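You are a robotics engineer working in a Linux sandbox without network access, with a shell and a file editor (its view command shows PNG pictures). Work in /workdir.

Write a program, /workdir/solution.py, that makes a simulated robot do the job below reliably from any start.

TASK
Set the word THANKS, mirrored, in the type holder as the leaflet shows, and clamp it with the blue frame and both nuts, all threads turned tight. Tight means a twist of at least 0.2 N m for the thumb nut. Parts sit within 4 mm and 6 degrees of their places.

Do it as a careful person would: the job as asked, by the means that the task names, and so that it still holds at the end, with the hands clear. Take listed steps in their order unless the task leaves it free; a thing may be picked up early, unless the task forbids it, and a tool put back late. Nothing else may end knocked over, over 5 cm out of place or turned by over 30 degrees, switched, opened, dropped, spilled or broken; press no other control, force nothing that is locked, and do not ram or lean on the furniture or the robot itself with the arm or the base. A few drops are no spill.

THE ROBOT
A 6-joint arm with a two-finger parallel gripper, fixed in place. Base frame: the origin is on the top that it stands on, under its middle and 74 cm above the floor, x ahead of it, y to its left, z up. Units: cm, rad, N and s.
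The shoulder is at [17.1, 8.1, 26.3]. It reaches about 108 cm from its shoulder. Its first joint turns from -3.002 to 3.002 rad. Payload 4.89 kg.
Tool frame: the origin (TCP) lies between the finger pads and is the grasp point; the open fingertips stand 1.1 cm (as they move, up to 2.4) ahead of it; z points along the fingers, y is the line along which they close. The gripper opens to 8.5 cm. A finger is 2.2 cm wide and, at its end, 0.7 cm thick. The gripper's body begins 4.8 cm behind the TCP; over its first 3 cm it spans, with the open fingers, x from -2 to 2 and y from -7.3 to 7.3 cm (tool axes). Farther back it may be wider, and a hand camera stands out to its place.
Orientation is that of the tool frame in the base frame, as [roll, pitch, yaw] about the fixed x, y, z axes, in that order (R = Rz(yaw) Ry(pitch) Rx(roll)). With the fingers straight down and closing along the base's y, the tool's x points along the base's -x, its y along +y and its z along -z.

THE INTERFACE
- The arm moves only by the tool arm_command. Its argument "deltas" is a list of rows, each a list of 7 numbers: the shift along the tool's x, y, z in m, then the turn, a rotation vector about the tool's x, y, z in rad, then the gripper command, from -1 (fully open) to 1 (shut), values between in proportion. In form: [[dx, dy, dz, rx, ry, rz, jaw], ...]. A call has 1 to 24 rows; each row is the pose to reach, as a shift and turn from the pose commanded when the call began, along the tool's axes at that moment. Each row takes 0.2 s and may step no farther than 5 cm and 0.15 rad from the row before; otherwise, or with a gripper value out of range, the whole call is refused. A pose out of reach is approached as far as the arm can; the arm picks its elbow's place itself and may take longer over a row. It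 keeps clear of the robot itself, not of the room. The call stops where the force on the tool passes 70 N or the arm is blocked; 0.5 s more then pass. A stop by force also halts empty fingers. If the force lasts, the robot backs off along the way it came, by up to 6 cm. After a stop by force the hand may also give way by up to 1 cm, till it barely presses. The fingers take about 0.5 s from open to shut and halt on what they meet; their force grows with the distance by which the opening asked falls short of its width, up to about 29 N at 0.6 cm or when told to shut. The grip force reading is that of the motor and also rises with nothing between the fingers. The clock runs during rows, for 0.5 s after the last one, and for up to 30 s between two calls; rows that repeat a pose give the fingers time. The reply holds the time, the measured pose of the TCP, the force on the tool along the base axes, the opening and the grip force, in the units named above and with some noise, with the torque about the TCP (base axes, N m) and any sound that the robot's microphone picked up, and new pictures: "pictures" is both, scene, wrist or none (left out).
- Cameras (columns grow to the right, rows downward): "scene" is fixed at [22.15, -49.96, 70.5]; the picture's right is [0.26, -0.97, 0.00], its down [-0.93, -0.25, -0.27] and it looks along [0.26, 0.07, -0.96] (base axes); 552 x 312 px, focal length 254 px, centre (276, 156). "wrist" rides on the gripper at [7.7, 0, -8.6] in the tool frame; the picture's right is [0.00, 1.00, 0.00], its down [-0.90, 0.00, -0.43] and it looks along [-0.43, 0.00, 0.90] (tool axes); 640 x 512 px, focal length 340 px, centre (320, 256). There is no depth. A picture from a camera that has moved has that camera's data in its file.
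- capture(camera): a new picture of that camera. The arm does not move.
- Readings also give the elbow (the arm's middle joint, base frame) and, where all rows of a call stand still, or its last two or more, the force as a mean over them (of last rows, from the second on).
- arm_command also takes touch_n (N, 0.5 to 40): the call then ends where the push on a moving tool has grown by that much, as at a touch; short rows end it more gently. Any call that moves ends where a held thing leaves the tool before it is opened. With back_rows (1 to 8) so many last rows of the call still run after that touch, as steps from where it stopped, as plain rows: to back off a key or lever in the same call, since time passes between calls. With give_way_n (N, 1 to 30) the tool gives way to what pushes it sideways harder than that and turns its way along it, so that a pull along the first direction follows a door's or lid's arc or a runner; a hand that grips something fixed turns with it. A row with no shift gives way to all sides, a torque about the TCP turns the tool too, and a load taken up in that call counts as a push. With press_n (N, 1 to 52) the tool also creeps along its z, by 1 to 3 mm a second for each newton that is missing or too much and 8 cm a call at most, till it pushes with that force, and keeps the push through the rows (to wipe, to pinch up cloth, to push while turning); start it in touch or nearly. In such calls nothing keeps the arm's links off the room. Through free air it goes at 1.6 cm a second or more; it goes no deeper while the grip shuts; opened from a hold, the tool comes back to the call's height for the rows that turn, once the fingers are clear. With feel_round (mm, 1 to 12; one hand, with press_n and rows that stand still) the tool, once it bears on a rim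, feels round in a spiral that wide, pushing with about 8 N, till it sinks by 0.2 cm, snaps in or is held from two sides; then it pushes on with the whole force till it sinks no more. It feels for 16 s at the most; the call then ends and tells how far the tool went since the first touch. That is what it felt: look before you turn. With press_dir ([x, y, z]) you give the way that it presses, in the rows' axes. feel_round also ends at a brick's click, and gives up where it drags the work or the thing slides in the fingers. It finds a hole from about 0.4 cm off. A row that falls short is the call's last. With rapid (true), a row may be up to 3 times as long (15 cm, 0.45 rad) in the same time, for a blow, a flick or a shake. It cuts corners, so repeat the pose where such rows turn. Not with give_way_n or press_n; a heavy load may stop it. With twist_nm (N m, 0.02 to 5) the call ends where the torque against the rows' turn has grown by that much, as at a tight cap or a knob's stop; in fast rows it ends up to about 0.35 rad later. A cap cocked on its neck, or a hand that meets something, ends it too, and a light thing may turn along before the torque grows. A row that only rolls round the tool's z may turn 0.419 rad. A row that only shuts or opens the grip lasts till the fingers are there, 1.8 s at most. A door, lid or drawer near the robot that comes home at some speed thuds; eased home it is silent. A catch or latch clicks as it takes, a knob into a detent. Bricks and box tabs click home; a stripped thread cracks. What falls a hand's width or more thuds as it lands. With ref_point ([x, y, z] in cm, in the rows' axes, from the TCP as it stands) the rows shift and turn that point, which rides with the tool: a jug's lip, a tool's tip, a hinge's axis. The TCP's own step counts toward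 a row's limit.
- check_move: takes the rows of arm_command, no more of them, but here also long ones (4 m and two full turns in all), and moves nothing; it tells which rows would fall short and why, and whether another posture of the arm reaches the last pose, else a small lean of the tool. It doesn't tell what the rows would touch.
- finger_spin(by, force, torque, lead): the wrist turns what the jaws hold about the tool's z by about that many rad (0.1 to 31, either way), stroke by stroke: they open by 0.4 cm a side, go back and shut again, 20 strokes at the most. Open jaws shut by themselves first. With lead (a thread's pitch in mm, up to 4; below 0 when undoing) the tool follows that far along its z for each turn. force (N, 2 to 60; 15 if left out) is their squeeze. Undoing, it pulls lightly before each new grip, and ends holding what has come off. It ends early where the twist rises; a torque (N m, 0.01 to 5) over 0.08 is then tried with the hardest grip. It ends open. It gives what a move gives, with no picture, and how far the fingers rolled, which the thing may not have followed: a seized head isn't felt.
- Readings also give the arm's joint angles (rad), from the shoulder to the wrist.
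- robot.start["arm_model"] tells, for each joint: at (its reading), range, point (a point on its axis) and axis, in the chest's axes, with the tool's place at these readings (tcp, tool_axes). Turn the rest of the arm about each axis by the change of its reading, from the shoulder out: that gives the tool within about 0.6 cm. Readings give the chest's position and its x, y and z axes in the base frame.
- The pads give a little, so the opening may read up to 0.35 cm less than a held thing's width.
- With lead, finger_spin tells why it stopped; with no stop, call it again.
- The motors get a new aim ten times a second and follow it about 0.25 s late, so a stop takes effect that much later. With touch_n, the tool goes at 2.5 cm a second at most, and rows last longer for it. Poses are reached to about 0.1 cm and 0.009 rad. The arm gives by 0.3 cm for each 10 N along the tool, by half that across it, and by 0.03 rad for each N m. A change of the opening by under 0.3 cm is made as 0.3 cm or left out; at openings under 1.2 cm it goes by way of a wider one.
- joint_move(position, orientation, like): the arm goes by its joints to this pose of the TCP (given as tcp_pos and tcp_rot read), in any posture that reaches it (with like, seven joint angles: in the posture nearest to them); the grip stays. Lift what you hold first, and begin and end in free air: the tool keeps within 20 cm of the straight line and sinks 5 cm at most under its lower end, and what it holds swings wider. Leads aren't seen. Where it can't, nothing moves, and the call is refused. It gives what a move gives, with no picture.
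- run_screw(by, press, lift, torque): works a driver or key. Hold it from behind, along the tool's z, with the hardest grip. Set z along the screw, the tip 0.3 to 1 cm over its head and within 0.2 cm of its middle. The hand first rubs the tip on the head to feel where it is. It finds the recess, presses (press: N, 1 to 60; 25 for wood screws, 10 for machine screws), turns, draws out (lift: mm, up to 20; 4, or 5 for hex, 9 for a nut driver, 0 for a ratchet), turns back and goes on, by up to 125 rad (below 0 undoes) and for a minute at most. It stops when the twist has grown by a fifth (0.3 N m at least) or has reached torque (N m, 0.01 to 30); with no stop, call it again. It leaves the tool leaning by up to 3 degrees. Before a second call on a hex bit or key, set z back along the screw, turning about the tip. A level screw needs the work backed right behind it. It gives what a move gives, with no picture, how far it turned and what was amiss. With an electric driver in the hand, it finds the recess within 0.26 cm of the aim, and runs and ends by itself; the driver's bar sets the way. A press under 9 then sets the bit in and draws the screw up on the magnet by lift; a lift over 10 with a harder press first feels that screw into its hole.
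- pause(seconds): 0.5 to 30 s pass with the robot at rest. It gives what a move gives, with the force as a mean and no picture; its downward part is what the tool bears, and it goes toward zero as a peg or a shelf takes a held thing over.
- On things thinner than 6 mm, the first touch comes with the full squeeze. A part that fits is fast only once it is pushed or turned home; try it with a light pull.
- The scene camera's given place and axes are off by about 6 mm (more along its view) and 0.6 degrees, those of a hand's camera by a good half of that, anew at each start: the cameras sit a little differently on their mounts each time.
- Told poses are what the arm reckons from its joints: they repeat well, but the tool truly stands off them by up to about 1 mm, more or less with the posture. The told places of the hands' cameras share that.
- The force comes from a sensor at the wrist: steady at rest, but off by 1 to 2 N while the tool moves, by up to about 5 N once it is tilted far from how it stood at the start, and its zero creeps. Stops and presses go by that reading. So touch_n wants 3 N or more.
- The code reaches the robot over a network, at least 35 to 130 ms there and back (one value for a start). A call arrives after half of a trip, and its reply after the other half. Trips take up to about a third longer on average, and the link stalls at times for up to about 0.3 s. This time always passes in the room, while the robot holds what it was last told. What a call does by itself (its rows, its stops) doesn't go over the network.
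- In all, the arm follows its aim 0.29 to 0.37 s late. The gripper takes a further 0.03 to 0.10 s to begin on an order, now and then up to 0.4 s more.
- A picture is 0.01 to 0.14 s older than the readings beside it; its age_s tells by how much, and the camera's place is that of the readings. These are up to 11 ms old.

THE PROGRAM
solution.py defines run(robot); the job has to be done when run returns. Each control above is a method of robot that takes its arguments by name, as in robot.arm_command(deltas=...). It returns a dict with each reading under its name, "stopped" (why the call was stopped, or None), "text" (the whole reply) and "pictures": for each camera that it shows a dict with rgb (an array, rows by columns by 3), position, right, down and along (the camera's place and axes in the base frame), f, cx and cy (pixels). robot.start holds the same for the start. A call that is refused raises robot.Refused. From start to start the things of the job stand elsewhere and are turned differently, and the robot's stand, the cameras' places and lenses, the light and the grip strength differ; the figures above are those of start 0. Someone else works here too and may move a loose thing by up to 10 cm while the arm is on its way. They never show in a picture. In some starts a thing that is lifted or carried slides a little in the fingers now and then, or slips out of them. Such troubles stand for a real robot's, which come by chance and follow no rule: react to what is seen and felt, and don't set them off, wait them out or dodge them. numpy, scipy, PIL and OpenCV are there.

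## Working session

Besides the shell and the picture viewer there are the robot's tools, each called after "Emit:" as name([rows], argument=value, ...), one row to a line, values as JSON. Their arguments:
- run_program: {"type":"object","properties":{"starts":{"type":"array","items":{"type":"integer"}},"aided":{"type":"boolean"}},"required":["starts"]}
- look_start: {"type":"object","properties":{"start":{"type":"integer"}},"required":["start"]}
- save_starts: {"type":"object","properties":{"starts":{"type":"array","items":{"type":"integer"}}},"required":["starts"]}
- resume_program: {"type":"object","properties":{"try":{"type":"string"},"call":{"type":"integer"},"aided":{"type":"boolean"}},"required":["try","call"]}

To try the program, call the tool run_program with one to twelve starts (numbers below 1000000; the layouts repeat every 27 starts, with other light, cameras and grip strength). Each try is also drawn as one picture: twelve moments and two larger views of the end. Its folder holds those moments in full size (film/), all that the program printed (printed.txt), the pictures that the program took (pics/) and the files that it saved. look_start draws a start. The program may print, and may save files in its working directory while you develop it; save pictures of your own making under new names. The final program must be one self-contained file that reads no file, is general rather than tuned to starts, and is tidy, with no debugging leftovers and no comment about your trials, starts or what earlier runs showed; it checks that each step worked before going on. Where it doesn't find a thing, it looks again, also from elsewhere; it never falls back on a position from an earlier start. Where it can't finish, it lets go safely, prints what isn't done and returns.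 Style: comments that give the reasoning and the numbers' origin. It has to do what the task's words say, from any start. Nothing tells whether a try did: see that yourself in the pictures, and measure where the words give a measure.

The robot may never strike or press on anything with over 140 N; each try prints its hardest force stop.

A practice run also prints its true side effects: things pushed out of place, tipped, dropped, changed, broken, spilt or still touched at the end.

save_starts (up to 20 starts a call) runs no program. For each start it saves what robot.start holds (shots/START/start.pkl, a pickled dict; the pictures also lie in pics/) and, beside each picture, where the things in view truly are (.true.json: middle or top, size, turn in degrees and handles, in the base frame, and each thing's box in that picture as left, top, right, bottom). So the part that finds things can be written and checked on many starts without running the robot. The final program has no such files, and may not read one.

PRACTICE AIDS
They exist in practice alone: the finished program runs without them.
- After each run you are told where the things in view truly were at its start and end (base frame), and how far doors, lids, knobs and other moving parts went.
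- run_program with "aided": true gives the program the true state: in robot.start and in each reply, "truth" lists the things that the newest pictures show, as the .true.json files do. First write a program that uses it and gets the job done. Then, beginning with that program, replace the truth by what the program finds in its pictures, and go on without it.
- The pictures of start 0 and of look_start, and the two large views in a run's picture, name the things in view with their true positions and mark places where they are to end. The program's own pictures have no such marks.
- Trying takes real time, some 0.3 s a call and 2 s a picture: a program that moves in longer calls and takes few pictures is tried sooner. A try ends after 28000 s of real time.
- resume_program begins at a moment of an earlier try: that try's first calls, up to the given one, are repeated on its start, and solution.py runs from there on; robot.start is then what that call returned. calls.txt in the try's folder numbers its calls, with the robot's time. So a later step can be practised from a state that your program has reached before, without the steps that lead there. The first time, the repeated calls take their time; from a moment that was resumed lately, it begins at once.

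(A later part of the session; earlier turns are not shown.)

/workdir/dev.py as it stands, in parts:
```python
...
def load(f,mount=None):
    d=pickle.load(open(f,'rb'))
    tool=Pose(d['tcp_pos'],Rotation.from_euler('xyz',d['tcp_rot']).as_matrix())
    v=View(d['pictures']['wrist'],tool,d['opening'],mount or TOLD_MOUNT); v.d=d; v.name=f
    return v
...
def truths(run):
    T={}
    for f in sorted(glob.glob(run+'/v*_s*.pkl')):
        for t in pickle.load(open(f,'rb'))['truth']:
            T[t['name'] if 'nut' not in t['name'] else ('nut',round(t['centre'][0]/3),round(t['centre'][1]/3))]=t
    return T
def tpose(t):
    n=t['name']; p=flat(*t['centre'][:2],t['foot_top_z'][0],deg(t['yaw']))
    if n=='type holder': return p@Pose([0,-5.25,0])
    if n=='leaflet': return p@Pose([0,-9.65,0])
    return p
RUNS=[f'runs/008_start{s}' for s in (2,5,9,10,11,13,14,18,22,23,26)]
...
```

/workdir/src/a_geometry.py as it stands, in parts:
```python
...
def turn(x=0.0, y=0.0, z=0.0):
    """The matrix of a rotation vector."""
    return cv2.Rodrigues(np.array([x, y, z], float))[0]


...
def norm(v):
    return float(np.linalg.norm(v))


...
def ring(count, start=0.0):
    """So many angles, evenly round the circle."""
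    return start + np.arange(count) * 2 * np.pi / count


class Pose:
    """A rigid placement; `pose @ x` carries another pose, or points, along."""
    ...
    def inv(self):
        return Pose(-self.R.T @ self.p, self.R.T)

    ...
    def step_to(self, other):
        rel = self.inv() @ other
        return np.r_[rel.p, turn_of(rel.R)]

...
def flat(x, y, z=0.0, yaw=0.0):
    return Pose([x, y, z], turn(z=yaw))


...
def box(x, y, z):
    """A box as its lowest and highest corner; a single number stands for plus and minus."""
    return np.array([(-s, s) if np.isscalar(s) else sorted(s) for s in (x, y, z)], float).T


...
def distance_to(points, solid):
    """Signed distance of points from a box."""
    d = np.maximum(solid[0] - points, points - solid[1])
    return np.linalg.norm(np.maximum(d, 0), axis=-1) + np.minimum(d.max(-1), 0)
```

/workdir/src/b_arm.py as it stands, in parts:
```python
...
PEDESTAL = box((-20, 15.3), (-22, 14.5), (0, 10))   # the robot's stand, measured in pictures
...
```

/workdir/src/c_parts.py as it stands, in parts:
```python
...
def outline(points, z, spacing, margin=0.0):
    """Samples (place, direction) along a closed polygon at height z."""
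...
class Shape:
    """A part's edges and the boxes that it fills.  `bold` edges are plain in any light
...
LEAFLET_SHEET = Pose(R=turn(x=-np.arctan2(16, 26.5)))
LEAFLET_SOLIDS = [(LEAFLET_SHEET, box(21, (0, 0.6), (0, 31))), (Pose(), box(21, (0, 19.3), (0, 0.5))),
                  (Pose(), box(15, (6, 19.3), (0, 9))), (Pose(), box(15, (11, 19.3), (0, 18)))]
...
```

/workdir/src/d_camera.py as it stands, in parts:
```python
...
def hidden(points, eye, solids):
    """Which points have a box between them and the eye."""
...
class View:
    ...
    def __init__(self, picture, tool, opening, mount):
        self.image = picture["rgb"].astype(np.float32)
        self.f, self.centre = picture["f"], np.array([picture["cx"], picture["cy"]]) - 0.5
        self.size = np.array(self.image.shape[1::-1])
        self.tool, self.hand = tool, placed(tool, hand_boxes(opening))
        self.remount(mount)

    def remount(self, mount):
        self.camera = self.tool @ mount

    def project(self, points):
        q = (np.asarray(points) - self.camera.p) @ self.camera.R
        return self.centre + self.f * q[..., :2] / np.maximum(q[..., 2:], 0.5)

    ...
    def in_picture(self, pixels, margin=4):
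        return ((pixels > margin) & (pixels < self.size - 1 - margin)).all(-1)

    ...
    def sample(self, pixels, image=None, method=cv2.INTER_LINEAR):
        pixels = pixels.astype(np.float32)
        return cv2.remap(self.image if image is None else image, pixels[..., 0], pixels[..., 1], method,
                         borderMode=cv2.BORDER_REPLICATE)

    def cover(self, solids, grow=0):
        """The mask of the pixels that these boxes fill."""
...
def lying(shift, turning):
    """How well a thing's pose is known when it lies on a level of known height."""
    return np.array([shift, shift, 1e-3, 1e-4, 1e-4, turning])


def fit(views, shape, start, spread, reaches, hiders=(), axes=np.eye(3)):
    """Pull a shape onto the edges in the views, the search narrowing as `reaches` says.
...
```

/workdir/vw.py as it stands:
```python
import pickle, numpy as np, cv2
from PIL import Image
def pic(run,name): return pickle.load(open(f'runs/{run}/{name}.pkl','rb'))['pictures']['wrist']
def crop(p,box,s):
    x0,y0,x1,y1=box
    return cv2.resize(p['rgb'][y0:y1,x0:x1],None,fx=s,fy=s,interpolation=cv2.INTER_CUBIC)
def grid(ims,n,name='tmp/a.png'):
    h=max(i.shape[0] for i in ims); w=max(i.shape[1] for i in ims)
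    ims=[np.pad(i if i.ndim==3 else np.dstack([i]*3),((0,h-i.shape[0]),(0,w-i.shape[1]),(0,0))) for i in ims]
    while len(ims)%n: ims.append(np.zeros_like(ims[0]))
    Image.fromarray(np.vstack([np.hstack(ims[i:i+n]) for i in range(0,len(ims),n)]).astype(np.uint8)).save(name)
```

View /workdir/runs/008_start2/film.png

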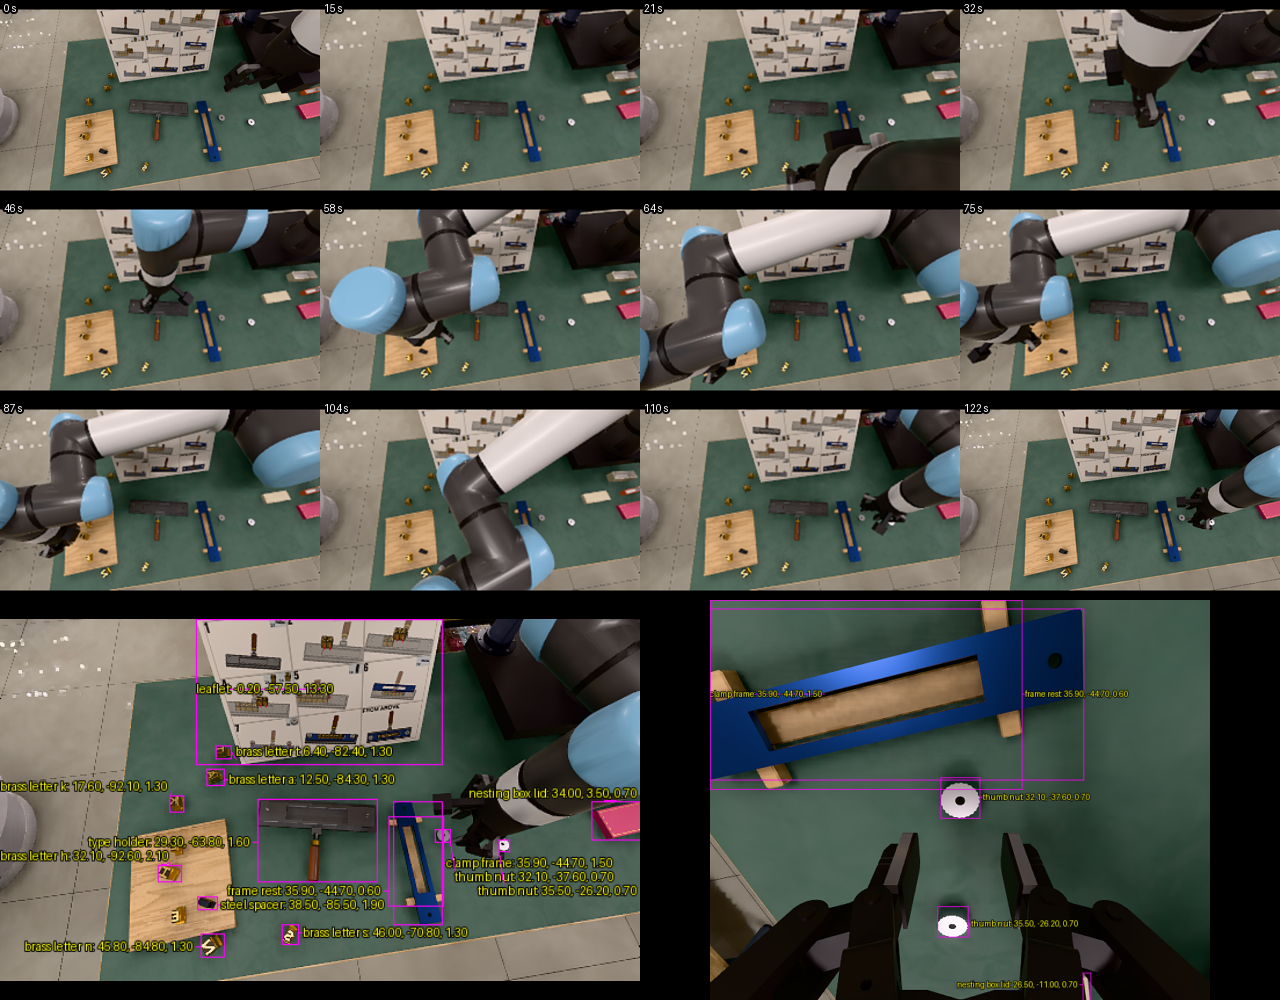

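```bash
cd /workdir && cat > src/e_finding.py <<'E'
# ---------------------------------------------------------------- finding the large things

def tint(image):
    """Logarithms of red to green, of blue to green, and of green: the first two stay the same in shade."""
    red, green, blue = np.log(cv2.GaussianBlur(image, (0, 0), 0.7) + 4).transpose(2, 0, 1)
    return np.array([red - green, blue - green, green])


def table_tint(views):
    """The green table is the reference that takes out the camera's colour cast and brightness."""
    t = np.hstack([tint(view.image)[:, ::4, ::4].reshape(3, -1) for view in views])
    return np.median(t[:, (t[0] < -0.1) & (t[1] > -0.45) & (t[1] < 0.2) & (t[2] > 3.5)], axis=1)


def colours(image, table):
    """Masks of the materials.  The limits lie midway between the tints measured on them."""
    red, blue, light = tint(image) - table[:, None, None]
    brass = (blue < -0.75) & (red - 0.4 * blue < 1.9) & (light > -1.1)
    brass = cv2.morphologyEx(brass.astype(np.uint8), cv2.MORPH_CLOSE, np.ones((3, 3), np.uint8)) > 0
    return dict(green=(abs(red) < 0.14) & (abs(blue) < 0.17) & (light > -0.85),
                wood=(red > 0.3) & (red < 0.75) & (blue < -0.07) & (blue > -0.62) & (light > -0.25),
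                grey=(red > 0.15) & (red < 0.6) & (blue > -0.07) & (blue < 0.4) & (light > -1.5),
                blue=(blue > 0.55) & (red < 0.15) & (light > -2.2),
                brown=(red > 0.58) & (blue < 0.05) & (light < 0.2),
                dark=light < -0.85, brass=brass)


class TopView:
    """The views laid together on a level, as seen from straight above."""
    CELL = 0.4

    def __init__(self, views, hiders=(), x=(-28, 66), y=(-112, 22)):
        self.views, self.hiders = views, list(hiders)
        self.places = np.dstack(np.meshgrid(np.arange(*x, self.CELL), np.arange(*y, self.CELL)))
        self.levels = {}

    def sights(self, z):
        """For each view: where the cells lie in it, and how much it counts there."""
        if z not in self.levels:
            points = np.dstack([self.places, np.full(self.places.shape[:2], z)])
            self.levels[z] = []
            for view in self.views:
                pixels, ray = view.project(points), view.camera.p - points
                seen = view.in_picture(pixels) & (ray @ view.camera.R[:, 2] < 0)
                seen &= view.sample(pixels, view.blocked.astype(np.uint8), cv2.INTER_NEAREST) == 0
                seen[seen] = ~hidden(points[seen], view.camera.p, self.hiders)
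                self.levels[z].append((pixels, seen * (ray[..., 2] / np.linalg.norm(ray, axis=2)) ** 4))
        return self.levels[z]

    def share(self, colour, z):
        """For each cell: the share of the views that show this colour there."""
        total = sum(weight for _, weight in self.sights(z))
        found = sum(weight * view.sample(pixels, view.colours[colour].astype(np.float32))
                    for view, (pixels, weight) in zip(self.views, self.sights(z)))
        return (found / np.maximum(total, 0.02)).astype(np.float32)

    def patch(self, reach):
        steps = np.arange(-np.ceil(reach / self.CELL), np.ceil(reach / self.CELL) + 1) * self.CELL
        return np.dstack(np.meshgrid(steps, steps))

    def covered(self, solids, margin=0.0):
        """The cells under these boxes."""
        points = np.dstack([self.places, np.zeros(self.places.shape[:2])])
        mask = np.zeros(points.shape[:2], bool)
        for pose, solid in solids:
            mask |= distance_to((pose.inv() @ points)[..., :2], solid[:, :2]) < margin
        return mask

    def search(self, zones, yaws):
        """The place and yaw where a pattern is met best, and how well, from 0 to 1.  A zone
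        is a colour, a level, and the rectangles (x range, y range) that show it."""
        boxes = [[box(x, y, 0)[:, :2] for x, y in areas] for _, _, areas in zones]
        patch = self.patch(max(np.linalg.norm(abs(b).max(0)) for group in boxes for b in group))
        layers = [self.share(colour, z) for colour, z, _ in zones]
        best = (0.0, None)
        for yaw in yaws:
            local, score = patch @ turn(z=yaw)[:2, :2], 0
            for layer, group in zip(layers, boxes):
                kernel = np.any([distance_to(local, b) <= 0 for b in group], axis=0).astype(np.float32)
                score = score + cv2.filter2D(layer, -1, kernel / kernel.sum(), borderType=cv2.BORDER_CONSTANT)
            cell = np.unravel_index(score.argmax(), score.shape)
            if score[cell] / len(zones) > best[0]:
                best = (float(score[cell]) / len(zones), flat(*self.places[cell], 0, yaw))
        return best

    def table(self):
        """The outline of the table: the hull of the large green stretches."""
        green = cv2.morphologyEx((self.share("green", 0) > 0.6).astype(np.uint8), cv2.MORPH_OPEN, np.ones((5, 5)))
        _, labels, stats, _ = cv2.connectedComponentsWithStats(green)
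        large = np.flatnonzero(stats[1:, cv2.CC_STAT_AREA] * self.CELL ** 2 > 150) + 1
        return cv2.convexHull(self.places[np.isin(labels, large)].astype(np.float32))

    def spots(self, colour, z, least):
        """The middles of blobs of a small part's size, as (strength, point), the best first."""
        distance = np.linalg.norm(self.patch(3.2), axis=2)
        core, rim = distance < 1.0, (distance > 2.3) & (distance < 3.2)
        score = cv2.filter2D(self.share(colour, z), -1, core / core.sum() - rim / rim.sum())
        score = cv2.GaussianBlur(score, (0, 0), 1.0)
        peaks = (score == cv2.dilate(score, np.ones((9, 9), np.uint8))) & (score > least)
        return sorted(((float(s), np.r_[p, z]) for s, p in zip(score[peaks], self.places[peaks])), key=lambda s: -s[0])


def border(x, y, near, far):
    """The strips round a rectangle, from near to far outside it."""
    return ([(x, (s * (y + near), s * (y + far))) for s in (1, -1)]
            + [((s * (x + near), s * (x + far)), y) for s in (1, -1)])


# What the large things look like from above; the steel may be anything from black to white.
HOLDER_LOOKS = [("grey", 0.9, [(12.2, 2.7)]), ("brown", 1.3, [(0.8, (8, 13))]),
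                ("green", 0.9, border(12.5, 3.0, 0.5, 1.5))]
FRAME_LOOKS = [("blue", 1.6, [((s * 6.9, s * 11.6), 1.8) for s in (1, -1)]), ("blue", 1.6, border(6.5, 1.16, 0.1, 0.7))]
BOARD_LOOKS = [("wood", 0.9, border(9.2, 8.2, 0.0, 1.2)), ("green", 0.9, border(10.5, 9.5, 0.2, 1.4))]
LEAFLET_LOOKS = [("grey", 0, [(20.5, (0.3, 2.5))]), ("green", 0, [(21, (-2.0, -0.3))]),
                 ("green", 0, [((s * 21.5, s * 23.5), (-1.0, 0.6)) for s in (1, -1)])]
E
python - <<'E'
s=open('/workdir/src/d_camera.py').read()
s=s.replace('''        self.remount(mount)

    def remount(self, mount):
        self.camera = self.tool @ mount
''','''        self.colours = {}
        self.remount(mount)

    def remount(self, mount):
        self.camera = self.tool @ mount
        self.blocked = self.cover(self.hand, 5)
''')
open('/workdir/src/d_camera.py','w').write(s)
s=open('/workdir/src/c_parts.py').read()
s=s.replace('''LEAFLET_SOLIDS = [(LEAFLET_SHEET, box(21, (0, 0.6), (0, 31))),''','''LEAFLET = Shape([], bold=[outline([(21, 31), (-21, 31), (-21, 0), (21, 0)], 0, 1.0, 0.5)])
LEAFLET.edges = np.hstack([(LEAFLET_SHEET @ Pose(R=turn(x=np.pi / 2))) @ part for part in np.hsplit(LEAFLET.edges, 2)])
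LEAFLET_SOLIDS = [(LEAFLET_SHEET, box(21, (0, 0.6), (0, 31))),''')
open('/workdir/src/c_parts.py','w').write(s)
E
cat > tmp/v10.py <<'E'
exec(open('/workdir/dev.py').read())
ims=[]
for run in RUNS:
    T=truths(run); V=[load(f) for f in sorted(glob.glob(run+'/v*_s?.pkl'))]
    t0=time.time(); tt=table_tint(V)
    for v in V: v.colours=colours(v.image,tt)
    top=TopView(V)
    s,lp=top.search(LEAFLET_LOOKS,ring(120))
    def err(p,t,sym=1): 
        d=tpose(t).step_to(p); a=(np.degrees(d[5])+180/sym)%(360/sym)-180/sym; return np.round([d[0],d[1],a],1)
    lp2,q=fit(V,LEAFLET,lp,lying(2,0.1),(12,8,6,4,3))
    print(run[-2:],'leaf',round(s,2),err(lp,T['leaflet']),err(lp2,T['leaflet']),round(q,2),end=' ')
    top=TopView(V,[(lp2@p,b) for p,b in LEAFLET_SOLIDS[:1]]+[(Pose(),PEDESTAL)])
    for nm,L,Y,sym in (('type holder',HOLDER_LOOKS,ring(120),1),('clamp frame',FRAME_LOOKS,ring(120)[:60],2),('type board',BOARD_LOOKS,ring(120)[:60],2)):
        s,p=top.search(L,Y); print(nm.split()[1],round(s,2),err(p,T[nm],sym),end=' ')
    print(round(time.time()-t0,1))
    im=np.zeros(top.places.shape[:2]+(3,))
    for c,col in dict(green=(0,90,0),wood=(200,150,100),grey=(200,200,200),blue=(0,0,255),brown=(150,50,0),dark=(255,0,255),brass=(255,255,0)).items():
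        im+=top.share(c,1.3)[...,None]*col
    im=np.clip(im,0,255).astype(np.uint8); hull=top.table()
    cv2.polylines(im,[((hull-top.places[0,0])/0.4).astype(np.int32)],True,(255,0,0))
    ims.append(cv2.resize(im[::-1],None,fx=2,fy=2))
grid(ims[:8],4)
E
python tmp/v10.py
```

```text
t2 leaf 0.93 [-46.7  -5.3  89. ] [-47.2  -4.5  89. ] 0.75 holder 0.97 [ 0.  -0.1 -1. ] frame 0.99 [0.3 0.1 1. ] board 0.88 [  0.    0.1 -88. ] 5.4
t5 leaf 0.91 [-51.2  -6.7  88. ] [-51.8  -6.7  87.4] 0.34 holder 0.96 [-0.1  0.1  0. ] frame 0.98 [0.6 0.2 0. ] board 0.85 [ 0.1  0.4 89. ] 5.7
t9 leaf 0.96 [-0.6  0.4  0. ] [0.  0.9 0. ] 0.68 holder 0.93 [0.3 0.4 1. ] frame 0.95 [ 0.2 -0.2  0. ] board 0.89 [  0.1   0.1 -90. ] 5.5
10 leaf 0.91 [-1.2 -0.4 -1. ] [ 0.1 -0.2  0.4] 0.4 holder 0.98 [ 0.2 -0.7  1. ] frame 0.94 [-0.8 -0.1  2. ] board 0.92 [  0.5  -0.1 -90. ] 5.5
11 leaf 0.91 [-36.4 -13.8  92. ] [-36.9 -13.4  91.9] 0.23 holder 0.95 [ 0.5 -0.3  0. ] frame 0.94 [-0.1 -0.3  0. ] board 0.91 [  0.5   0.1 -90. ] 5.5
13 leaf 0.96 [-0.5 -0.6 -1. ] [-0.5 -0.  -0.3] 0.56 holder 0.92 [-0.3  0.3 -0. ] frame 0.97 [-0.4  0.1  2. ] board 0.9 [ -0.1  -0.1 -90. ] 5.3
14 leaf 0.95 [ 0.2 -0.2  0. ] [0.1 0.1 0. ] 0.5 holder 0.97 [ 0.1  0.  -1. ] frame 0.9 [-0.1 -0.2  1. ] board 0.9 [  0.1  -0.1 -90. ] 5.3
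18 leaf 0.94 [-44.6 -12.   87. ] [-44.9 -12.   86.9] 0.35 holder 0.92 [ 0.3  0.2 -1. ] frame 0.98 [ 0.3 -0.2  0. ] board 0.83 [  0.    0.5 -90. ] 5.5
22 leaf 0.94 [0.6 0.2 0. ] [ 0.1  0.4 -0.8] 0.49 holder 0.95 [-0.3  0.1 -2. ] frame 0.9 [-0.1  0.   0. ] board 0.85 [ -0.1  -0.1 -90. ] 5.1
23 leaf 0.94 [-30.6 -17.6  92. ] [-31.4 -17.   92.2] 0.44 holder 0.97 [-0.1 -0.3  0. ] frame 0.9 [-0.1  0.3  0. ] board 0.91 [  0.1  -0.3 -90. ] 5.0
26 leaf 0.96 [-0.8  0.7 -1. ] [-0.   1.1 -0.2] 0.51 holder 0.96 [ 0.4  0.1 -0. ] frame 0.8 [0.3 0.2 2. ] board 0.9 [ -0.1   0.5 -90. ] 5.0
```

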